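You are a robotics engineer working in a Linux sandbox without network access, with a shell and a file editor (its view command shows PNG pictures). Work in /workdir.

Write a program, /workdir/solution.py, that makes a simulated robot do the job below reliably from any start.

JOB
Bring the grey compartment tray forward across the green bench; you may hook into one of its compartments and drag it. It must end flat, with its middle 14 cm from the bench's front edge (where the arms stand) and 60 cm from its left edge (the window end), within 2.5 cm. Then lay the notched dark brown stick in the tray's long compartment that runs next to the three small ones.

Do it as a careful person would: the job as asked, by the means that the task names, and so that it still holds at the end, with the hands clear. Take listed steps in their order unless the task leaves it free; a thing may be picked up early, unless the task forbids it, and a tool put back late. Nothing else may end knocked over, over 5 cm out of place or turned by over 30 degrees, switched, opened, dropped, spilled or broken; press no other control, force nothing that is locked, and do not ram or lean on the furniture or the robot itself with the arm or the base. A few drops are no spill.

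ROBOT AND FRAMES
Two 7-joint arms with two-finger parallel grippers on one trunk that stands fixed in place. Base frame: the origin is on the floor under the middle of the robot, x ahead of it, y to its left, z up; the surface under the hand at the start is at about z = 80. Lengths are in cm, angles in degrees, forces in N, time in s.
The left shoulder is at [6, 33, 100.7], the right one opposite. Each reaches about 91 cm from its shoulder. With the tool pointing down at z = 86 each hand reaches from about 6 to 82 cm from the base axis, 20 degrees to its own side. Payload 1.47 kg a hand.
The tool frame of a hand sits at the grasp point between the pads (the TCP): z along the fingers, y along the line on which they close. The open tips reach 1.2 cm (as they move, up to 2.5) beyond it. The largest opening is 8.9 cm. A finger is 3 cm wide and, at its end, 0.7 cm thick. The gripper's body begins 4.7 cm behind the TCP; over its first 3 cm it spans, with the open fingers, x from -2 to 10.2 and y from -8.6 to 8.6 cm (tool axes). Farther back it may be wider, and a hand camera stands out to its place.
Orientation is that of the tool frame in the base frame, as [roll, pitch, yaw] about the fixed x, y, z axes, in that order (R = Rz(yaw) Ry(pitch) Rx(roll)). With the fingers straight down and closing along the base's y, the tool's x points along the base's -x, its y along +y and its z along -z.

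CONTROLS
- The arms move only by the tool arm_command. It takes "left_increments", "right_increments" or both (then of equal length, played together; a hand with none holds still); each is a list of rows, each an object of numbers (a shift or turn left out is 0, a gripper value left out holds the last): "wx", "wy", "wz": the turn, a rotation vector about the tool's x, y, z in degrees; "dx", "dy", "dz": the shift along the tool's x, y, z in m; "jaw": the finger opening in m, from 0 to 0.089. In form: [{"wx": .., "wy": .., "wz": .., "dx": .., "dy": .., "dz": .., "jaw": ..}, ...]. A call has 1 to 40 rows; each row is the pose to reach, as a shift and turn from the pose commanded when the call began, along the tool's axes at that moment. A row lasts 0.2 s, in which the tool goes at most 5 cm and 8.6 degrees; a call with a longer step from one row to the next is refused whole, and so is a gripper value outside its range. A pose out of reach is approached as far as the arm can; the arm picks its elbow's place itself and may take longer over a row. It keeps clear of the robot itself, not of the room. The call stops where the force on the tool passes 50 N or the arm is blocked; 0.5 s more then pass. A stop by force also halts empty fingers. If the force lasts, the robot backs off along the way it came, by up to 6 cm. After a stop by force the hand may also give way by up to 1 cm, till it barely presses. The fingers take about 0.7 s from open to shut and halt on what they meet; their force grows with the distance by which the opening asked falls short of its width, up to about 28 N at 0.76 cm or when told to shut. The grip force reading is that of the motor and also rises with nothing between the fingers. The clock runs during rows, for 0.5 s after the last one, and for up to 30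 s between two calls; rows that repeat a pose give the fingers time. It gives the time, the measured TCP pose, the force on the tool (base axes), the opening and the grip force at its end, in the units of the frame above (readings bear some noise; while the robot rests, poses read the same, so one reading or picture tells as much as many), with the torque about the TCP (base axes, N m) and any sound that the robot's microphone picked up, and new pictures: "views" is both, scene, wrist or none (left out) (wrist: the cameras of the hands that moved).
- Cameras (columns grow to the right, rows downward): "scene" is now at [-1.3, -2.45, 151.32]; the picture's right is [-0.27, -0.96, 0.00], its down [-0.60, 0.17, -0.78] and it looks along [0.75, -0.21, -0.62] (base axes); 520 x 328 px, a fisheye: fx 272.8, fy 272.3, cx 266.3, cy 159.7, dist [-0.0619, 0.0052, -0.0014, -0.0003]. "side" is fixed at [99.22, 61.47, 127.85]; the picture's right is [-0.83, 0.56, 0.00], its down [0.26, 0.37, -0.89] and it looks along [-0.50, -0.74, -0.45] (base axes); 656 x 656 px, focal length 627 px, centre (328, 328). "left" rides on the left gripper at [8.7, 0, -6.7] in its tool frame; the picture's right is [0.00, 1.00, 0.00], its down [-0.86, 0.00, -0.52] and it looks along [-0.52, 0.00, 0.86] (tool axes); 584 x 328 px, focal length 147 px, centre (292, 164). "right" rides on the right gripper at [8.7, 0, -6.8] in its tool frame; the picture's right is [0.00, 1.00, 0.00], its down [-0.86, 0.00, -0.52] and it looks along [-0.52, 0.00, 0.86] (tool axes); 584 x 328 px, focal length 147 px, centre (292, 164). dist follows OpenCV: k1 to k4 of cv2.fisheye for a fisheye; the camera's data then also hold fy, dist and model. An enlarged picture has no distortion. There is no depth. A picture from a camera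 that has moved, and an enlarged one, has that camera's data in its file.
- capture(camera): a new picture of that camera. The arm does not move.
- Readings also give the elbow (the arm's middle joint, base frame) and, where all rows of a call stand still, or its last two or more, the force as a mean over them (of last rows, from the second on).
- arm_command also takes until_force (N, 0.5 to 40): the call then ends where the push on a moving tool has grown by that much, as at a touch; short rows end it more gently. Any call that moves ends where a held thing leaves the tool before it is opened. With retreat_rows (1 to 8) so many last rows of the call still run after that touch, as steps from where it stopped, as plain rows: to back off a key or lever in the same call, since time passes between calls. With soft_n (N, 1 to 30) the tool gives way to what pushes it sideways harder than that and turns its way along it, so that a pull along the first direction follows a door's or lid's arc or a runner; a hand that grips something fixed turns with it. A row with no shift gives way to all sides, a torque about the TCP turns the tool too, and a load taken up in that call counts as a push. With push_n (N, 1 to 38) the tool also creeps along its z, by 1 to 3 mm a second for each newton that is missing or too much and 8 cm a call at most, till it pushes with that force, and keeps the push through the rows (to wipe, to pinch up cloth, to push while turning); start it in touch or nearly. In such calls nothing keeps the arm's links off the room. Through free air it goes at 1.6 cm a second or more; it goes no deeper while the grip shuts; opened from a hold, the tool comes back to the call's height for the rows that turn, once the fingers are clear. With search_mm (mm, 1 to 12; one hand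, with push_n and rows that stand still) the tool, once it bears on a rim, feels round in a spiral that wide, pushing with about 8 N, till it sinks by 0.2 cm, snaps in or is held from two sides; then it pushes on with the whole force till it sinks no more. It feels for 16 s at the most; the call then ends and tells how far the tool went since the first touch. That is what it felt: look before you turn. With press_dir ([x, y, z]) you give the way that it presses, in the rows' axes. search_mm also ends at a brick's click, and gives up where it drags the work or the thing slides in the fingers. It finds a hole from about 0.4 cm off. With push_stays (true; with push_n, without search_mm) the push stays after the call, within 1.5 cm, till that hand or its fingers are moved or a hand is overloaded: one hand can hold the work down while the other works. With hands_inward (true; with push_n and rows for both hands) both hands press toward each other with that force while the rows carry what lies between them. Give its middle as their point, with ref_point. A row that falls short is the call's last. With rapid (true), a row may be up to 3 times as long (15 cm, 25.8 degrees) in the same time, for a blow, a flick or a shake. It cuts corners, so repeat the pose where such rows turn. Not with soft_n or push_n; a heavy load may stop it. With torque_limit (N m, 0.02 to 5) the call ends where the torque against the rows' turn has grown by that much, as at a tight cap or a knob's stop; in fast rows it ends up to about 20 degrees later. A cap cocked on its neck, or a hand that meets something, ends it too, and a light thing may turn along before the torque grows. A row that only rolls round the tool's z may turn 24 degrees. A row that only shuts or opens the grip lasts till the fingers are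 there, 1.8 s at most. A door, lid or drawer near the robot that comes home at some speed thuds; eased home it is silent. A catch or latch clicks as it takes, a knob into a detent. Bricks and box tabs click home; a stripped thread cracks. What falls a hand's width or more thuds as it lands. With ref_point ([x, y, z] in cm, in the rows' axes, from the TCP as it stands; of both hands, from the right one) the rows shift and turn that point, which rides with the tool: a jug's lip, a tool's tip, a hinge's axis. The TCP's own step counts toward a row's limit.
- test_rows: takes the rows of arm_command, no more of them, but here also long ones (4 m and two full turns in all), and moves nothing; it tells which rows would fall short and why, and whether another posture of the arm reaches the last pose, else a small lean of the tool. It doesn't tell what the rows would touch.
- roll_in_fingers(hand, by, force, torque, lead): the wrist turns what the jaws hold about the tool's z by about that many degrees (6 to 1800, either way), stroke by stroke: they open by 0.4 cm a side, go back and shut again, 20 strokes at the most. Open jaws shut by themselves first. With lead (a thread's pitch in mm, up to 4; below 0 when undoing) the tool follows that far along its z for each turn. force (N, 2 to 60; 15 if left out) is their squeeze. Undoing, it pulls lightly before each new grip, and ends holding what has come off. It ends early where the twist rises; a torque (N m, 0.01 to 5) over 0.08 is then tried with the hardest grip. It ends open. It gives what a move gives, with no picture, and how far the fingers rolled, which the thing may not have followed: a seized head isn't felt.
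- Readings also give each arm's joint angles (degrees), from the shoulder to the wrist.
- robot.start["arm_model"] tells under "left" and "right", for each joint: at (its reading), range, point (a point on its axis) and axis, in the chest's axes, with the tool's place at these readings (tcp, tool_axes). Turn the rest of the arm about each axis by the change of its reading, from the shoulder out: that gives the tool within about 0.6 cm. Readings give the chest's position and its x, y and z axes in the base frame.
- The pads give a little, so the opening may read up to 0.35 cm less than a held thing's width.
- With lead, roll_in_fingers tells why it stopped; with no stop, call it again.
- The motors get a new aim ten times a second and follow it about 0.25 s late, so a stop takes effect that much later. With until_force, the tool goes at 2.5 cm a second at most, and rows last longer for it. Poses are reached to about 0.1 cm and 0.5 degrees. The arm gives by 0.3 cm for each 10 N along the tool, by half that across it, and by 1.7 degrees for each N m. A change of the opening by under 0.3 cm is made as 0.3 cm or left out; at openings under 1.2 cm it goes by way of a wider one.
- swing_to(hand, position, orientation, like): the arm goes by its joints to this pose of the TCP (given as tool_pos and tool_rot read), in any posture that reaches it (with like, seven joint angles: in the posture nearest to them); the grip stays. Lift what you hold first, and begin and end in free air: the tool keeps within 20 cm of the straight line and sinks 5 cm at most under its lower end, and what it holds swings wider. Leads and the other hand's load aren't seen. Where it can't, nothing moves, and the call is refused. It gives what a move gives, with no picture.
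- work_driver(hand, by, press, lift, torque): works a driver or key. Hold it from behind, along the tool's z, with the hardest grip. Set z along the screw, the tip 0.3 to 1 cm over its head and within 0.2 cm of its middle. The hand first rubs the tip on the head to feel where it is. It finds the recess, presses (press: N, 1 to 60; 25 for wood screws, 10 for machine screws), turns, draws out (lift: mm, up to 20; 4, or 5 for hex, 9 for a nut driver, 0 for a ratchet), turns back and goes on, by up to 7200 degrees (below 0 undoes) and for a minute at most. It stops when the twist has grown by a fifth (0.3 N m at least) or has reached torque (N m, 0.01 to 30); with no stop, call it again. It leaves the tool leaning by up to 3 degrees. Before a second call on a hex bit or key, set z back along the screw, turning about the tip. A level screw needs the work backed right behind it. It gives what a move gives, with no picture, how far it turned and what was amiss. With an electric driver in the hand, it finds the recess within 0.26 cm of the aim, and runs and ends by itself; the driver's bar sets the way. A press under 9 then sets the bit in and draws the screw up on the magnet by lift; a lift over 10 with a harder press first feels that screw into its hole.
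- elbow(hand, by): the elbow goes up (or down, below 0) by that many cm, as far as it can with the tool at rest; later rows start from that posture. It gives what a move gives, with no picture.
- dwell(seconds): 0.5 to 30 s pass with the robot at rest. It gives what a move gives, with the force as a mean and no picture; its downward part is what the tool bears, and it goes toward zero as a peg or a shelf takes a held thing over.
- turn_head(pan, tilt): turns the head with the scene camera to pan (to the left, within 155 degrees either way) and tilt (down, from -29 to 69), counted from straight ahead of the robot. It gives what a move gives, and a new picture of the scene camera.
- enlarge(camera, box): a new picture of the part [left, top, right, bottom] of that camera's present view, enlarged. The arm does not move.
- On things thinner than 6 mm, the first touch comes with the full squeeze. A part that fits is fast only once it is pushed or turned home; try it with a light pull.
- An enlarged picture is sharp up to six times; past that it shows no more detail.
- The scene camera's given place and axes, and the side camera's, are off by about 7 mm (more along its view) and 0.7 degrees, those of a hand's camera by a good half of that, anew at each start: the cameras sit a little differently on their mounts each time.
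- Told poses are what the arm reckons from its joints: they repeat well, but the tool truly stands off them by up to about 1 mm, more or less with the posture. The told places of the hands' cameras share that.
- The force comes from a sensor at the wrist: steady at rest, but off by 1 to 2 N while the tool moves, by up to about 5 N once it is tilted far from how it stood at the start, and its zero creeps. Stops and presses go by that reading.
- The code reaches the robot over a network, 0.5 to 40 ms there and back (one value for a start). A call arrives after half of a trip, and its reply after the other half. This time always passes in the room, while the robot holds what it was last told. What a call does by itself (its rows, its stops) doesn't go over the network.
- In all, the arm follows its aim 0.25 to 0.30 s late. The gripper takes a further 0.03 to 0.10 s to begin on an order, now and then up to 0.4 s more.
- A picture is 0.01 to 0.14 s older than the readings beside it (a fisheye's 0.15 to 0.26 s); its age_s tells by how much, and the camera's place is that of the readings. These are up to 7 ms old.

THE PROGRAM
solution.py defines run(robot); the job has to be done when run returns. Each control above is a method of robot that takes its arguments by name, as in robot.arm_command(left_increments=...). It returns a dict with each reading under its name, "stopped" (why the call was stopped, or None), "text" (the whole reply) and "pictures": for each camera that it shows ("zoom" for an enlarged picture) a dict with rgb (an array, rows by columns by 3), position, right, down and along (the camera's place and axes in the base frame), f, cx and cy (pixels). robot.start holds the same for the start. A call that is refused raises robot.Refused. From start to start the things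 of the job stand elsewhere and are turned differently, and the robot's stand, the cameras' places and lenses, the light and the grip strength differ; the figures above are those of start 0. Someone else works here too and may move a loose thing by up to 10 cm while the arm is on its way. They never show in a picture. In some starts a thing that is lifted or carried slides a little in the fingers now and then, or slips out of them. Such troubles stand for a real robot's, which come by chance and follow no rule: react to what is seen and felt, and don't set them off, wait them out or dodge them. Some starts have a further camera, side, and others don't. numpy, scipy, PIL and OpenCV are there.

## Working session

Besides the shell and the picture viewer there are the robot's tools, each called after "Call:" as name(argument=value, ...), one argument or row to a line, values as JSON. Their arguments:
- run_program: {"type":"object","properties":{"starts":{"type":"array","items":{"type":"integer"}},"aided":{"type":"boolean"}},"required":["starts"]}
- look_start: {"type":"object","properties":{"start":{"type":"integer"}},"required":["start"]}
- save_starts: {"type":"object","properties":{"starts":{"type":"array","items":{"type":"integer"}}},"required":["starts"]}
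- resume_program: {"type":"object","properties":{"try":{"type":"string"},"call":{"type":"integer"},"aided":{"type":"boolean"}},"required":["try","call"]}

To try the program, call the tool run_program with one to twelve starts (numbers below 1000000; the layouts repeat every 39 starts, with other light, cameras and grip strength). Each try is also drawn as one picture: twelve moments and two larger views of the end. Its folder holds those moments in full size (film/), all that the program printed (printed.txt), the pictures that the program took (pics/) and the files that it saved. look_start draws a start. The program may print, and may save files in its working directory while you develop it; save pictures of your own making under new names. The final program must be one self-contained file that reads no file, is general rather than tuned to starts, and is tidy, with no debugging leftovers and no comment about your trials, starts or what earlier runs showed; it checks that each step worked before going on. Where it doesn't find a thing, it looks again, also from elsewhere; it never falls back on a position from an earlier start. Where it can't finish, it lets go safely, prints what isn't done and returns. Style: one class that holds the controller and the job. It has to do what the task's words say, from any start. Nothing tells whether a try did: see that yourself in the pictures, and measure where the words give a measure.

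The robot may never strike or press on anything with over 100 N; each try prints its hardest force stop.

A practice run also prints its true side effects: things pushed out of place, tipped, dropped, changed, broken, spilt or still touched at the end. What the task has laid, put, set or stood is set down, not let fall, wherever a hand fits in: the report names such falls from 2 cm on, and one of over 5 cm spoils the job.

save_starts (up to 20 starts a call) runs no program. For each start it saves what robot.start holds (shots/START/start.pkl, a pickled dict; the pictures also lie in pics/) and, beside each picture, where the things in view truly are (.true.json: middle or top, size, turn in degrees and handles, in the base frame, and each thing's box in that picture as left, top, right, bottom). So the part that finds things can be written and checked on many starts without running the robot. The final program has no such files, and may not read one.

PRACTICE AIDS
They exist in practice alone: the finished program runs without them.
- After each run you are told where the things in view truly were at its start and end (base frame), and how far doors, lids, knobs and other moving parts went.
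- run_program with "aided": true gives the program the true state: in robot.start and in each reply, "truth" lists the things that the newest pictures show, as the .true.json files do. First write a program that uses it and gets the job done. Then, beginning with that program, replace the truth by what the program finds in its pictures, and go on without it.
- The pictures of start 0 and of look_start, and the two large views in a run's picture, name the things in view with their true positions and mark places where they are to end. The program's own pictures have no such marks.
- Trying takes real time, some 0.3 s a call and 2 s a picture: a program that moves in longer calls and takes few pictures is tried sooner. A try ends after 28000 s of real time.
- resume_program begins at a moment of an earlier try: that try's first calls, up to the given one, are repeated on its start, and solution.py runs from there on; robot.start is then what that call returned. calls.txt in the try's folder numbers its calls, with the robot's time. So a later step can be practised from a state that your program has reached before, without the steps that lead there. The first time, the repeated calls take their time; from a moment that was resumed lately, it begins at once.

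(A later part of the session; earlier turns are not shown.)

Call:
run_program(
  starts=[39,40,41,46,48,49],
  aided=true,
)

```text
start 39: the program ran to its end; ended at 104 s after 80 calls; force stops 0; side effects: none; picture: runs/011_start39/film.png
truly, at the start (base frame, cm): drawer tray middle [80.7, 5.8, 81.7], turned -90.0 degrees; green bench front strip top [50.5, 0.0, 80.0], turned -90.0 degrees; notched wooden stick middle [61.5, -20.8, 80.9], turned -113.0 degrees; tray top [82.1, 5.8, 80.4], turned -90.0 degrees; wired motor middle [72.5, -22.3, 80.8], turned 90.0 degrees; wood offcut middle [68.0, -44.0, 80.5], turned -75.0 degrees
truly, at the end (base frame, cm): drawer tray middle [51.1, 14.9, 81.8], turned -90.0 degrees; green bench front strip top [50.5, 0.0, 80.0], turned -90.0 degrees; notched wooden stick middle [52.3, 12.1, 81.3], turned 180.0 degrees; tray top [52.5, 14.9, 80.4], turned -90.0 degrees; wired motor middle [72.5, -22.3, 80.8], turned 90.0 degrees; black push-in terminal middle [80.7, -29.1, 80.9], turned to 0.0 degrees (shut 0.0, open 90.0); battery box switch middle [82.5, -30.0, 83.0], slid to -0.0 (shut 0.0, open 0.8); hot glue stick middle [74.7, 36.5, 80.3], turned 177.0 degrees; hot glue stick middle [72.9, 38.1, 80.3], turned -171.0 degrees; lolly stick middle [65.3, 42.5, 80.1], turned -92.0 degrees; sawn pine block middle [75.0, -38.5, 81.0], turned 5.0 degrees; rechargeable block battery middle [85.0, -30.0, 83.8], turned -90.0 degrees; hot glue stick middle [76.7, 37.0, 80.3], turned 4.0 degrees; wood offcut middle [68.0, -44.0, 80.5], turned -75.0 degrees; lolly stick middle [67.5, 44.0, 80.1], turned -87.0 degrees; battery box middle [83.8, -30.0, 81.3], turned -90.0 degrees
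truly, parts that move: battery box switch slides from 0 (shut) to 8 (open) mm: -0 at the start, -0 to -0 on the way, -0 at the end; red push-in terminal turns from 0 (shut) to 90 (open) degrees: 0 at the start, 0 to 0 on the way, 0 at the end; black push-in terminal turns from 0 (shut) to 90 (open) degrees: 0 at the start, 0 to 0 on the way, 0 at the end; glue gun trigger slides from 0 (shut) to 12 (open) mm: -0 at the start, -0 to -0 on the way, -0 at the end; glue gun switch slides from 0 (shut) to 8 (open) mm: 8 at the start, 8 to 8 on the way, 8 at the end; bottom left parts cabinet drawer slides from 0 (shut) to 125 (open) mm: 0 at the start, 0 to 0 on the way, 0 at the end; bottom second parts cabinet drawer slides from 0 (shut) to 125 (open) mm: 0 at the start, 0 to 0 on the way, 0 at the end
STAGED ('far', 87, 3) at 28 [-25.5 -23.8   0.9] -23.0 0
Looking again: the stick slipped out of the fingers.
Done: the tray stands 0.1 cm from its place and the stick lies in it.
clock 103.7 calls 81 cpu 5.7

start 40: the program ran to its end; ended at 906 s after 696 calls; force stops 4, the hardest at 50 N; side effects: none; picture: runs/011_start40/film.png
truly, at the start (base frame, cm): drawer tray middle [69.1, 3.6, 81.7], turned -90.0 degrees; green bench front strip top [40.5, 0.0, 80.0], turned -90.0 degrees; notched wooden stick middle [52.9, -10.9, 80.9], turned 146.0 degrees; tray top [70.5, 3.6, 80.4], turned -90.0 degrees; wired motor middle [62.5, -22.3, 80.8], turned 90.0 degrees; white motor lead middle [61.4, -25.2, 80.9]; blue motor lead middle [63.3, -25.6, 80.9]; black push-in terminal middle [70.7, -29.1, 80.9], turned to 0.0 degrees (shut 0.0, open 90.0); battery box switch middle [72.6, -30.0, 83.0], slid to -0.0 (shut 0.0, open 0.8); red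 push-in terminal middle [70.7, -30.9, 80.9], turned to 0.0 degrees (shut 0.0, open 90.0); sawn pine block middle [65.0, -38.5, 81.0], turned 5.0 degrees; rechargeable block battery middle [75.0, -30.0, 83.8], turned -90.0 degrees; battery box middle [73.9, -30.0, 81.3], turned -90.0 degrees; wood offcut middle [58.0, -44.0, 80.5], turned -75.0 degrees; lolly stick middle [55.3, 42.5, 80.1], turned -92.0 degrees
truly, at the end (base frame, cm): drawer tray middle [40.8, 14.7, 81.8], turned -92.0 degrees; green bench front strip top [40.5, 0.0, 80.0], turned -90.0 degrees; notched wooden stick middle [41.8, 7.3, 81.3], turned 177.0 degrees; tray top [42.2, 14.7, 80.4], turned -92.0 degrees; wood offcut middle [58.0, -44.0, 80.5], turned -75.0 degrees; wood offcut middle [56.5, -53.0, 80.5], turned -35.0 degrees; sawn pine block middle [65.0, -38.5, 81.0], turned 5.0 degrees; sanding block middle [61.0, -63.0, 81.5], turned -10.0 degrees; white motor lead middle [61.4, -25.2, 80.9]; blue motor lead middle [63.3, -25.6, 80.9]; wired motor middle [62.5, -22.3, 80.8], turned 90.0 degrees; red push-in terminal middle [70.7, -30.9, 80.9], turned to 0.0 degrees (shut 0.0, open 90.0); battery box switch middle [72.6, -30.0, 83.0], slid to -0.0 (shut 0.0, open 0.8); black push-in terminal middle [70.7, -29.1, 80.9], turned to 0.0 degrees (shut 0.0, open 90.0); rechargeable block battery middle [75.0, -30.0, 83.8], turned -90.0 degrees; rechargeable block battery middle [76.9, -44.8, 80.8], turned -98.0 degrees
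truly, parts that move: black push-in terminal turns from 0 (shut) to 90 (open) degrees: 0 at the start, 0 to 0 on the way, 0 at the end; battery box switch slides from 0 (shut) to 8 (open) mm: -0 at the start, -0 to -0 on the way, -0 at the end; red push-in terminal turns from 0 (shut) to 90 (open) degrees: 0 at the start, 0 to 0 on the way, 0 at the end; glue gun trigger slides from 0 (shut) to 12 (open) mm: -0 at the start, -0 to -0 on the way, -0 at the end; bottom left parts cabinet drawer slides from 0 (shut) to 125 (open) mm: 0 at the start, 0 to 0 on the way, 0 at the end
STAGED (1.4, -11.8, 0) at 48 [ 0.9 -7.5  1.3] 267.0 0
Looking again: the fingers did not get hold of the stick.
Looking again: the fingers did not get hold of the stick.
Looking again: the fingers did not get hold of the stick.
Looking again: the fingers did not get hold of the stick.
Looking again: the fingers did not get hold of the stick.
Looking again: the fingers did not get hold of the stick.
Looking again: the fingers did not get hold of the stick.
Looking again: the fingers did not get hold of the stick.
Looking again: the fingers did not get hold of the stick.
Looking again: the fingers did not get hold of the stick.
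Looking again: the fingers did not get hold of the stick.
Looking again: the fingers did not get hold of the stick.
Looking again: the fingers did not get hold of the stick.
Looking again: the fingers did not get hold of the stick.
Not done: the stick was not seen lying in the long compartment.
clock 906.1 calls 697 cpu 37.3

start 41: the program ran to its end; ended at 111 s after 82 calls; force stops 0; side effects: none; picture: runs/011_start41/film.png
truly, at the start (base frame, cm): drawer tray middle [68.9, 7.9, 81.7], turned -90.0 degrees; green bench front strip top [40.5, 5.0, 80.0], turned -90.0 degrees; notched wooden stick middle [50.8, -17.0, 80.9], turned 178.0 degrees; tray top [70.3, 7.9, 80.4], turned -90.0 degrees; lolly stick middle [55.3, 47.5, 80.1], turned -92.0 degrees; hot glue stick middle [62.9, 43.1, 80.3], turned -171.0 degrees; hot glue stick middle [64.7, 41.5, 80.3], turned 177.0 degrees; lolly stick middle [57.5, 49.0, 80.1], turned -87.0 degrees; hot glue stick middle [66.7, 42.0, 80.3], turned 4.0 degrees; wired motor middle [62.5, -17.3, 80.8], turned 90.0 degrees; hot glue gun middle [79.2, 37.7, 82.0], turned 0.0 degrees; glue gun trigger middle [78.7, 38.7, 82.0], slid to -0.0 (shut 0.0, open 1.2); drip tile middle [78.5, 37.5, 80.3], turned -90.0 degrees; wood offcut middle [58.0, -39.0, 80.5], turned -75.0 degrees; sawn pine block middle [65.0, -33.5, 81.0], turned 5.0 degrees
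truly, at the end (base frame, cm): drawer tray middle [40.8, 19.8, 81.8], turned -90.0 degrees; green bench front strip top [40.5, 5.0, 80.0], turned -90.0 degrees; notched wooden stick middle [42.1, 16.5, 81.3], turned 1.0 degrees; tray top [42.1, 19.8, 80.4], turned -90.0 degrees; wired motor middle [62.5, -17.3, 80.8], turned 90.0 degrees; battery box switch middle [72.5, -25.0, 83.0], slid to -0.0 (shut 0.0, open 0.8); rechargeable block battery middle [75.0, -25.0, 83.8], turned -90.0 degrees; black push-in terminal middle [70.7, -24.1, 80.9], turned to 0.0 degrees (shut 0.0, open 90.0); sawn pine block middle [65.0, -33.5, 81.0], turned 5.0 degrees; battery box middle [73.8, -25.0, 81.3], turned -90.0 degrees; wood offcut middle [58.0, -39.0, 80.5], turned -75.0 degrees; bottle top middle [92.2, 4.3, 113.5], turned -90.0 degrees; hot glue stick middle [64.7, 41.5, 80.3], turned 177.0 degrees; ringed propeller middle [92.7, 2.3, 105.4], turned -90.0 degrees; bottle top middle [92.2, 0.3, 113.5], turned -90.0 degrees; hot glue stick middle [62.9, 43.1, 80.3], turned -171.0 degrees
truly, parts that move: glue gun trigger slides from 0 (shut) to 12 (open) mm: -0 at the start, -0 to -0 on the way, -0 at the end; battery box switch slides from 0 (shut) to 8 (open) mm: -0 at the start, -0 to -0 on the way, -0 at the end; black push-in terminal turns from 0 (shut) to 90 (open) degrees: 0 at the start, 0 to 0 on the way, 0 at the end; red push-in terminal turns from 0 (shut) to 90 (open) degrees: 0 at the start, 0 to 0 on the way, 0 at the end; wired motor shaft turns from 0 (shut) to 360 (open) degrees: 0 at the start, 0 to 0 on the way, 0 at the end
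STAGED (1.4, -13.8, 0) at 45 [  1.5 -15.1   3.1] -90.0 35
Looking again: the stick slipped out of the fingers.
Done: the tray stands 0.2 cm from its place and the stick lies in it.
clock 110.9 calls 83 cpu 6.2

start 46: the program ran to its end; ended at 83 s after 67 calls; force stops 0; side effects: none; picture: runs/011_start46/film.png
truly, at the start (base frame, cm): drawer tray middle [73.0, 1.9, 81.7], turned -90.0 degrees; green bench front strip top [50.5, 0.0, 80.0], turned -90.0 degrees; notched wooden stick middle [46.7, -9.6, 80.9], turned -105.0 degrees; tray top [74.4, 1.9, 80.4], turned -90.0 degrees; wired motor middle [72.5, -22.3, 80.8], turned 90.0 degrees; lolly stick middle [65.3, 42.5, 80.1], turned -92.0 degrees; wood offcut middle [68.0, -44.0, 80.5], turned -75.0 degrees; hot glue stick middle [72.9, 38.1, 80.3], turned -171.0 degrees
truly, at the end (base frame, cm): drawer tray middle [50.9, 14.8, 81.8], turned -90.0 degrees; green bench front strip top [50.5, 0.0, 80.0], turned -90.0 degrees; notched wooden stick middle [52.2, 11.8, 81.3], turned 0.0 degrees; tray top [52.3, 14.8, 80.4], turned -90.0 degrees; wired motor middle [72.5, -22.3, 80.8], turned 90.0 degrees; black push-in terminal middle [80.7, -29.1, 80.9], turned to 0.0 degrees (shut 0.0, open 90.0); battery box switch middle [82.5, -30.0, 83.0], slid to -0.0 (shut 0.0, open 0.8); hot glue stick middle [74.7, 36.5, 80.3], turned 177.0 degrees; hot glue stick middle [72.9, 38.1, 80.3], turned -171.0 degrees; lolly stick middle [65.3, 42.5, 80.1], turned -92.0 degrees; red push-in terminal middle [80.7, -30.9, 80.9], turned to 0.0 degrees (shut 0.0, open 90.0); sawn pine block middle [75.0, -38.5, 81.0], turned 5.0 degrees; rechargeable block battery middle [85.0, -30.0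, 83.8], turned -90.0 degrees; hot glue stick middle [76.7, 37.0, 80.3], turned 4.0 degrees; wood offcut middle [68.0, -44.0, 80.5], turned -75.0 degrees; lolly stick middle [67.5, 44.0, 80.1], turned -87.0 degrees
truly, parts that move: black push-in terminal turns from 0 (shut) to 90 (open) degrees: 0 at the start, 0 to 0 on the way, 0 at the end; battery box switch slides from 0 (shut) to 8 (open) mm: -0 at the start, -0 to -0 on the way, -0 at the end; red push-in terminal turns from 0 (shut) to 90 (open) degrees: 0 at the start, 0 to 0 on the way, 0 at the end; glue gun trigger slides from 0 (shut) to 12 (open) mm: -0 at the start, -0 to -0 on the way, -0 at the end
STAGED (1.4, -12.65, 0) at 45 [  1.6 -12.8   4.4] 91.0 0
Done: the tray stands 0.1 cm from its place and the stick lies in it.
clock 82.5 calls 68 cpu 5.5

start 48: the program ran to its end; ended at 92 s after 77 calls; force stops 0; side effects: none; picture: runs/011_start48/film.png
truly, at the start (base frame, cm): drawer tray middle [61.6, -1.2, 81.7], turned -90.0 degrees; green bench front strip top [40.5, 0.0, 80.0], turned -90.0 degrees; notched wooden stick middle [44.8, -9.8, 80.9], turned -60.0 degrees; tray top [63.0, -1.2, 80.4], turned -90.0 degrees; white motor lead middle [61.4, -25.3, 80.9]; wired motor middle [62.5, -22.3, 80.8], turned 90.0 degrees; blue motor lead middle [63.3, -25.6, 80.9]; sawn pine block middle [65.0, -38.5, 81.0], turned 5.0 degrees; wood offcut middle [58.0, -44.0, 80.5], turned -75.0 degrees; rechargeable block battery middle [75.0, -30.0, 83.8], turned -90.0 degrees; battery box middle [73.8, -30.0, 81.3], turned -90.0 degrees
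truly, at the end (base frame, cm): drawer tray middle [40.5, 15.0, 81.7], turned -89.0 degrees; green bench front strip top [40.5, 0.0, 80.0], turned -90.0 degrees; notched wooden stick middle [41.9, 12.0, 81.3], turned -179.0 degrees; tray top [41.9, 15.0, 80.4], turned -89.0 degrees; wired motor middle [62.5, -22.3, 80.8], turned 90.0 degrees; white motor lead middle [61.4, -25.3, 80.9]; blue motor lead middle [63.3, -25.6, 80.9]; rechargeable block battery middle [75.0, -30.0, 83.8], turned -90.0 degrees; battery box middle [73.8, -30.0, 81.3], turned -90.0 degrees; hot glue stick middle [64.7, 36.5, 80.3], turned 177.0 degrees; hot glue stick middle [62.9, 38.1, 80.3], turned -171.0 degrees; sawn pine block middle [65.0, -38.5, 81.0], turned 5.0 degrees; hot glue stick middle [66.7, 37.0, 80.3], turned 4.0 degrees; lolly stick middle [55.3, 42.5, 80.1], turned -92.0 degrees; glue gun trigger middle [78.7, 33.7, 82.0], slid to -0.0 (shut 0.0, open 1.2); hot glue gun middle [79.2, 32.7, 82.0], turned 0.0 degrees
truly, parts that move: red push-in terminal turns from 0 (shut) to 90 (open) degrees: 0 at the start, 0 to 0 on the way, 0 at the end; glue gun trigger slides from 0 (shut) to 12 (open) mm: -0 at the start, -0 to -0 on the way, -0 at the end; battery box switch slides from 0 (shut) to 8 (open) mm: -0 at the start, -0 to -0 on the way, -0 at the end; black push-in terminal turns from 0 (shut) to 90 (open) degrees: 0 at the start, 0 to 0 on the way, 0 at the end; wired motor shaft turns from 0 (shut) to 360 (open) degrees: 0 at the start, 0 to 0 on the way, 0 at the end
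STAGED (1.4, 0, 90) at 55 [ 1.4 -0.1  4.1] 1.0 0
Done: the tray stands 0.1 cm from its place and the stick lies in it.
clock 91.9 calls 78 cpu 5.7

start 49: the program ran to its end; ended at 164 s after 131 calls; force stops 0; side effects: none; picture: runs/011_start49/film.png
truly, at the start (base frame, cm): drawer tray middle [70.3, -4.1, 81.7], turned -90.0 degrees; green bench front strip top [45.5, -5.0, 80.0], turned -90.0 degrees; notched wooden stick middle [52.5, -16.3, 80.9], turned 127.0 degrees; tray top [71.7, -4.1, 80.4], turned -90.0 degrees; white motor lead middle [66.4, -30.3, 80.9]; wired motor middle [67.5, -27.3, 80.8], turned 90.0 degrees; blue motor lead middle [68.3, -30.6, 80.9]; lolly stick middle [60.3, 37.5, 80.1], turned -92.0 degrees
truly, at the end (base frame, cm): drawer tray middle [45.9, 10.0, 81.8], turned -92.0 degrees; green bench front strip top [45.5, -5.0, 80.0], turned -90.0 degrees; notched wooden stick middle [47.2, 7.0, 81.3], turned 179.0 degrees; tray top [47.2, 10.0, 80.4], turned -92.0 degrees; wired motor middle [67.5, -27.3, 80.8], turned 90.0 degrees; white motor lead middle [66.4, -30.3, 80.9]; blue motor lead middle [68.3, -30.6, 80.9]; hot glue stick middle [69.7, 31.5, 80.3], turned 177.0 degrees; hot glue stick middle [67.9, 33.1, 80.3], turned -171.0 degrees; lolly stick middle [60.3, 37.5, 80.1], turned -92.0 degrees; hot glue stick middle [71.7, 32.0, 80.3], turned 4.0 degrees; lolly stick middle [62.5, 39.0, 80.1], turned -87.0 degrees; rechargeable block battery middle [80.0, -35.0, 83.8], turned -90.0 degrees; red push-in terminal middle [75.7, -35.9, 80.9], turned to 0.0 degrees (shut 0.0, open 90.0); hot glue stick middle [80.0, 33.1, 82.0], turned 0.0 degrees; battery box middle [78.8, -35.0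, 81.3], turned -90.0 degrees
truly, parts that move: red push-in terminal turns from 0 (shut) to 90 (open) degrees: 0 at the start, 0 to 0 on the way, 0 at the end; black push-in terminal turns from 0 (shut) to 90 (open) degrees: 0 at the start, 0 to 0 on the way, 0 at the end; battery box switch slides from 0 (shut) to 8 (open) mm: -0 at the start, -0 to -0 on the way, -0 at the end; wired motor shaft turns from 0 (shut) to 360 (open) degrees: 0 at the start, 0 to 0 on the way, 0 at the end; glue gun trigger slides from 0 (shut) to 12 (open) mm: -0 at the start, -0 to -0 on the way, -0 at the end
STAGED (1.4, -14.6, 90) at 45 [  1.4 -14.6   0.9] 179.0 0
Looking again: the stick slipped out of the fingers.
Done: the tray stands 0.1 cm from its place and the stick lies in it.
clock 163.5 calls 132 cpu 9.0
```

```bash
cd /workdir; wc -l dev/main.py; sed -n 1,330p dev/main.py
```

```text
958 dev/main.py
"""Drag the grey compartment tray to its place on the bench, then lay the notched stick in it.

Lengths are in cm and angles in degrees, in the robot's base frame.

A hand's pose is [x, y, z, heading, lean]: heading is the direction in which its camera stands from
the fingers, and lean tips the fingers that way, which lifts the camera.
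The tray's pose is [x, y, yaw]; its own x runs from the small compartments to the long ones.
The stick's pose is [x, y, z, heading, pitch], of the middle of its body.
"""
import itertools
from types import SimpleNamespace

import cv2
import numpy as np
from scipy.ndimage import map_coordinates
from scipy.optimize import least_squares
from scipy.spatial.transform import Rotation

# The job.
GOAL_FROM_FRONT = 14.0
GOAL_FROM_LEFT = 60.0
GOAL_SLACK = 1.5
ROUNDS = 16

# The robot.
SIDE = {"left": 1, "right": -1}
SHOULDER = np.array([6.0, 33.0, 100.7])
TCP_TO_WRIST, WRIST_OFFSET, ARM_SPAN = 24.7, 7.6, 62.5
TIP = 2.5                                   # how far nearly shut fingers reach beyond the TCP
FINGER_HALF_WIDTH, TIP_THICKNESS, FINGER_THICKNESS, TIP_LENGTH = 1.5, 0.7, 1.35, 1.1
WIDE_OPEN = 8.9
TOUCH_N = 4.0

# The things.
BENCH_Z = 80.0
TRAY_HALF = np.array([10.0, 13.0])
RIM_Z, DIVIDER_Z, FLOOR_Z = BENCH_Z + 3.4, BENCH_Z + 3.0, BENCH_Z + 0.4
FOOT_INSET = 0.9
DIVIDERS = np.array([[[-1.45, -12.0], [-1.45, 12.0]], [[4.25, -12.0], [4.25, 12.0]],
                     [[-9.2, -4.1], [-1.45, -4.1]], [[-9.2, 4.1], [-1.45, 4.1]]])
SLOT_X, SLOT_HALF = 1.4, np.array([2.7, 11.6])      # the long compartment next to the small ones
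PINCH = np.array([-5.5, 4.1])                       # where a hand takes a short divider
STICK_HALF = np.array([4.2, 1.0, 0.5])

GRIP_HEIGHT = TIP + 0.2                     # of the TCP over the underside of a held stick
CARRY_Z = BENCH_Z + 4.5 + GRIP_HEIGHT
PINCH_Z = FLOOR_Z + 1.0 + TIP
GATE_Y = TRAY_HALF[1] + STICK_HALF[0] + 1.0         # where a carried stick lines up beyond the tray's end

# Poses of the left hand; the right one mirrors them.
CALIBRATION_POSES = ([52, 30, 98, -160, 0], [52, 36, 97, -90, 0], [46, 45, 102, 0, 0])
SPARE_CALIBRATION_POSES = ([46, 30, 95, -45, 10], [48, 28, 95, -130, 0], [42, 52, 100, 0, 10])
SURVEY_POSES = ([56, 17, 110, 0, 24], [46, 14, 108, 0, 15], [62, 26, 108, 0, 32], [54, 34, 108, -40, 25])
PARK_POSE = [46, 45, 104, 0, 0]


def direction(angle):
    return np.array([np.cos(np.radians(angle)), np.sin(np.radians(angle))])


def turned(points, angle):
    c, s = direction(angle)
    return np.asarray(points, float) @ np.array([[c, s], [-s, c]])


def wrapped(angle, middle, period=360):
    return (angle - middle + period / 2) % period - period / 2 + middle


def at_height(points, z):
    points = np.asarray(points, float)
    return np.concatenate([points, np.full(points.shape[:-1] + (1,), z)], -1)


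def grid(low, high, step):
    xs, ys = (np.arange(a, b + step / 2, step) for a, b in zip(low, high))
    return np.stack(np.meshgrid(xs, ys, indexing="ij"), -1)


def corners(half):
    return np.array(list(itertools.product(*[(-h, h) for h in half])))


def box_distance(points, half):
    """Signed distance of plane points from a rectangle about the origin."""
    excess = np.abs(points) - half
    return np.linalg.norm(np.maximum(excess, 0), axis=-1) + np.minimum(excess.max(-1), 0)


def hull_distance(points, vertices):
    """Signed distance of plane points from the convex hull of some vertices."""
    hull = vertices[cv2.convexHull(vertices.astype(np.float32), returnPoints=False).ravel()]
    edges = np.roll(hull, -1, 0) - hull
    normals = edges[:, ::-1] * [1, -1] / (np.linalg.norm(edges, axis=1, keepdims=True) + 1e-9)
    return (points @ normals.T - (hull * normals).sum(1)).max(-1)


def tool_axes(heading, lean):
    return Rotation.from_euler("ZXY", [heading, 180, lean], degrees=True).as_matrix()


def mirrored(pose, hand):
    return np.array(pose, float) * [1, SIDE[hand], 1, SIDE[hand], 1]


def raised(pose, by):
    """The pose drawn back along the fingers."""
    return np.r_[pose[:3] - by * tool_axes(*pose[3:])[:, 2], pose[3:]]


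def reach_margin(hand, pose):
    """How much farther the arm could comfortably stretch at this pose."""
    along = tool_axes(*pose[3:])[:, 2]
    wrist = pose[:3] - TCP_TO_WRIST * along - SHOULDER * [1, SIDE[hand], 1]
    axial = wrist @ along
    return ARM_SPAN - np.hypot(np.linalg.norm(wrist - axial * along) - WRIST_OFFSET, axial)


def from_tray(tray, points):
    return turned(points, tray[2]) + tray[:2]


def to_tray(tray, points):
    return turned(np.asarray(points)[..., :2] - tray[:2], -tray[2])


def tray_corners(tray):
    return np.vstack([at_height(from_tray(tray, corners(TRAY_HALF)), RIM_Z),
                      at_height(from_tray(tray, corners(TRAY_HALF - FOOT_INSET)), BENCH_Z)])


def tray_crests(tray):
    """Points along the tops of the tray's walls and dividers."""
    rim = [np.linspace(ring[a], ring[b], 80) for ring in (corners(TRAY_HALF), corners(TRAY_HALF - 0.7))
           for a, b in ((0, 1), (1, 3), (3, 2), (2, 0))]
    dividers = [np.linspace(a, b, 80) for a, b in DIVIDERS]
    return np.vstack([at_height(from_tray(tray, np.vstack(rim)), RIM_Z),
                      at_height(from_tray(tray, np.vstack(dividers)), DIVIDER_Z)])


def from_stick(stick, points):
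    return np.asarray(points, float) @ tool_axes(*stick[3:]).T + stick[:3]


def stick_axis(stick, half=STICK_HALF[0]):
    return from_stick(stick, np.outer(np.linspace(-half, half, 15), [1, 0, 0]))


def mount_camera(view, mount):
    """Place the view's camera: as told, then shifted and turned by the mount's error."""
    view.position = view.told_position + view.told_axes @ mount[:3]
    view.axes = view.told_axes @ Rotation.from_rotvec(mount[3:], degrees=True).as_matrix()


def project(view, points):
    local = (np.asarray(points, float) - view.position) @ view.axes
    return view.centre + view.focal * local[..., :2] / np.maximum(local[..., 2:], 0.05)


def cast(view, pixels, z):
    """Where the rays through these pixels meet the level z."""
    rays = at_height((pixels - view.centre) / view.focal, 1.0) @ view.axes.T
    return (view.position + rays * (z - view.position[2]) / rays[..., 2:])[..., :2]


def sample(view, image, points):
    """The image's values where these points appear, 0 outside the picture."""
    pixels = (project(view, points) - 0.5).astype(np.float32)
    values = cv2.remap(image.astype(np.float32), pixels.reshape(len(pixels), -1, 2), None, cv2.INTER_LINEAR)
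    return values.reshape(pixels.shape[:-1])


def covered(view, points):
    """Mask of the pixels within the convex hull of these points."""
    mask = np.zeros(view.shape, np.uint8)
    pixels = np.round(project(view, points) - 0.5).astype(np.int32)
    return cv2.fillConvexPoly(mask, cv2.convexHull(pixels), 1) > 0


def best_rectangle(wanted, unwanted, cells, turn, half, ring):
    """Score and [x, y, angle] of the rectangle with most of one map inside it and least of another round it."""
    def mean_under(image, mask):
        return cv2.filter2D(image.astype(np.float32), -1, mask / mask.sum(), borderType=cv2.BORDER_REPLICATE)

    step = cells[1, 0, 0] - cells[0, 0, 0]
    radius = step * np.ceil((np.linalg.norm(half) + ring[1]) / step)
    offsets = grid([-radius] * 2, [radius] * 2, step)
    best = (-np.inf, None)
    for angle in np.arange(-90, 90, turn):
        distance = box_distance(turned(offsets, -angle), half)
        score = mean_under(wanted, distance < 0) - mean_under(unwanted, (distance > ring[0]) & (distance < ring[1]))
        peak = np.unravel_index(score.argmax(), score.shape)
        if score[peak] > best[0]:
            best = (score[peak], np.r_[cells[peak], angle])
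    return best


class TrayAndStick:
    """The controller and the job. A step that goes wrong raises RuntimeError; the job then looks anew."""

    def __init__(self, robot):
        self.robot = robot
        self.readings = dict(robot.start)
        self.mount = {hand: np.zeros(6) for hand in SIDE}
        self.corner = self.inward = None                # the bench's front left corner and its edges' normals
        self.goal = None
        self.tray = self.stick = None
        self.clutter = np.zeros((0, 2))
        self.holder = None                              # the hand that has the stick
        self.overhang = 0.0                             # from its TCP to the stick's middle

    # ------------------------------------------------------------------ moving

    def frame(self, hand):
        axes = Rotation.from_euler("xyz", self.readings[hand + "_tool_rot"], degrees=True).as_matrix()
        return np.array(self.readings[hand + "_tool_pos"], float), axes

    def pose(self, hand):
        position, axes = self.frame(hand)
        heading = wrapped(np.degrees(np.arctan2(axes[0, 1], -axes[1, 1])), -50 * SIDE[hand])
        return np.r_[position, heading, np.degrees(np.arcsin(axes[2, 0]))]

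    def gap(self, hand):
        return self.readings[hand + "_finger_gap"]

    def command(self, rows, jaw=None, **options):
        if jaw is not None:
            rows = {hand: [dict(row, jaw=jaw / 100) for row in rows[hand]] for hand in rows}
        reply = self.robot.arm_command(**{hand + "_increments": rows[hand] for hand in rows}, **options)
        self.readings.update(reply)
        if self.holder and jaw is None and self.gap(self.holder) < 0.5:
            self.holder = None
            raise RuntimeError("the stick slipped out of the fingers")
        return reply["stopped"]

    def rows(self, hand, poses):
        position, axes = self.frame(hand)
        rows = []
        for pose in poses:
            shift = axes.T @ (pose[:3] - position) / 100
            turn = Rotation.from_matrix(axes.T @ tool_axes(*pose[3:])).as_rotvec(degrees=True)
            rows.append(dict(zip(("dx", "dy", "dz", "wx", "wy", "wz"), map(float, np.r_[shift, turn]))))
        return rows

    def move(self, targets, step=4.0, jaw=None, slack=1.0):
        """Take the hands in straight lines to their poses, at most `step` cm a row."""
        starts = {hand: self.pose(hand) for hand in targets}
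        ways = {hand: targets[hand] - starts[hand] for hand in targets}
        count = max(max(np.linalg.norm(way[:3]) / step, np.linalg.norm(way[3:]) / 7.5) for way in ways.values())
        legs = int(count // 22) + 1
        pace = np.r_[0.5, np.ones(int(count / legs)), 0.5, 0.0]
        for leg in range(legs):
            shares = (leg + np.cumsum(pace) / pace.sum()) / legs
            stopped = self.command({hand: self.rows(hand, starts[hand] + np.outer(shares, ways[hand]))
                                    for hand in targets}, jaw)
            if stopped:
                raise RuntimeError(stopped)
        for hand, target in targets.items():
            if np.linalg.norm((self.pose(hand) - target)[:3]) > slack:
                raise RuntimeError(f"the {hand} hand fell short of its pose")

    def feel_to(self, hand, target):
        """Move slowly until the hand touches something; return how far short of the target it ended."""
        start = self.pose(hand)
        count = int(np.linalg.norm((target - start)[:3]) / 2) + 1
        self.command({hand: self.rows(hand, np.linspace(start, target, count + 1)[1:])}, until_force=TOUCH_N)
        return np.linalg.norm((self.pose(hand) - target)[:3])

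    def set_jaw(self, hand, opening):
        self.command({hand: [{}, {}]}, jaw=opening)

    def rise(self, hand, by):
        self.move({hand: self.pose(hand) + [0, 0, by, 0, 0]}, step=2.0, slack=3.0)

    def approach(self, hand, pose, slack=1.0):
        """Bring one hand to a pose in free air while the other makes room."""
        other = next(name for name in SIDE if name != hand)
        self.move({hand: pose, other: mirrored(PARK_POSE, other)}, slack=slack)

    def look_with_both(self, pose):
        self.move({hand: mirrored(pose, hand) for hand in SIDE}, jaw=WIDE_OPEN, slack=8.0)
        return [self.look(hand) for hand in SIDE]

    # ------------------------------------------------------------------ seeing

    def look(self, hand):
        """A picture of a hand's camera with its colour measures and the part that the gripper leaves free."""
        reply = self.robot.capture(camera=hand)
        self.readings.update(reply)
        picture = reply["pictures"][hand]
        view = SimpleNamespace(
            hand=hand, shape=picture["rgb"].shape[:2], grey=picture["rgb"].mean(2),
            focal=picture["f"], centre=np.array([picture["cx"], picture["cy"]]),
            told_position=np.array(picture["position"], float),
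            told_axes=np.array([picture["right"], picture["down"], picture["along"]], float).T)
        mount_camera(view, self.mount[hand])
        view.seen = ~self.gripper_mask(view, 0.3 if self.mount[hand].any() else 0.9)
        red, green, blue = cv2.split(cv2.GaussianBlur(picture["rgb"].astype(np.float32), (0, 0), 0.7))
        greenness = (green - np.maximum(red, blue)) / (green + 12)
        greenish = view.seen & (greenness > 0.1)
        if not greenish.any():
            raise RuntimeError(f"the {hand} camera shows no green bench")
        view.greenness = greenness / np.median(greenness[greenish])
        view.felt = view.seen & (view.greenness > 0.4)
        view.redness = (red - green) / (red + green + 20)
        view.lightness = green / np.median(green[greenish])
        return view

    def gripper_mask(self, view, margin):
        position, axes = self.frame(view.hand)
        inner = self.gap(view.hand) / 2
        tip = TIP - 5 + np.sqrt(25 - (inner - 1.1) ** 2)
        knuckle = (1.5, inner, inner + 1.8, tip - 4.6)
        pieces = (((1.5, inner, inner + 1.2, tip + margin), knuckle),      # each level: |x|, y from, y to, z
                  (knuckle, (2.0, 1.0, 6.0 + 0.6 * inner, -6.0)),
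                  ((2.2, 0.0, 5.5, -5.0), (3.7, 0.0, 6.5, -9.0)))
        mask = np.zeros(view.shape, bool)
        for side, levels in itertools.product((1, -1), pieces):
            points = [(sign * (x + margin), side * y, z) for x, low, high, z in levels
                      for sign in (1, -1) for y in (low - margin, high + margin)]
            mask |= covered(view, np.array(points) @ axes.T + position)
        return mask

    def calibrate(self, views):
        """Find how a camera sits on its mount: the felt's grain must lie alike in all its views."""
        step, half, mount = 0.15, 18, np.zeros(6)
        middle = np.mean([view.told_position[:2] for view in views], 0)
        cells = at_height(grid(middle - 27, middle + 27, step), BENCH_Z)
        for search in (14, 4):
            maps = []
```

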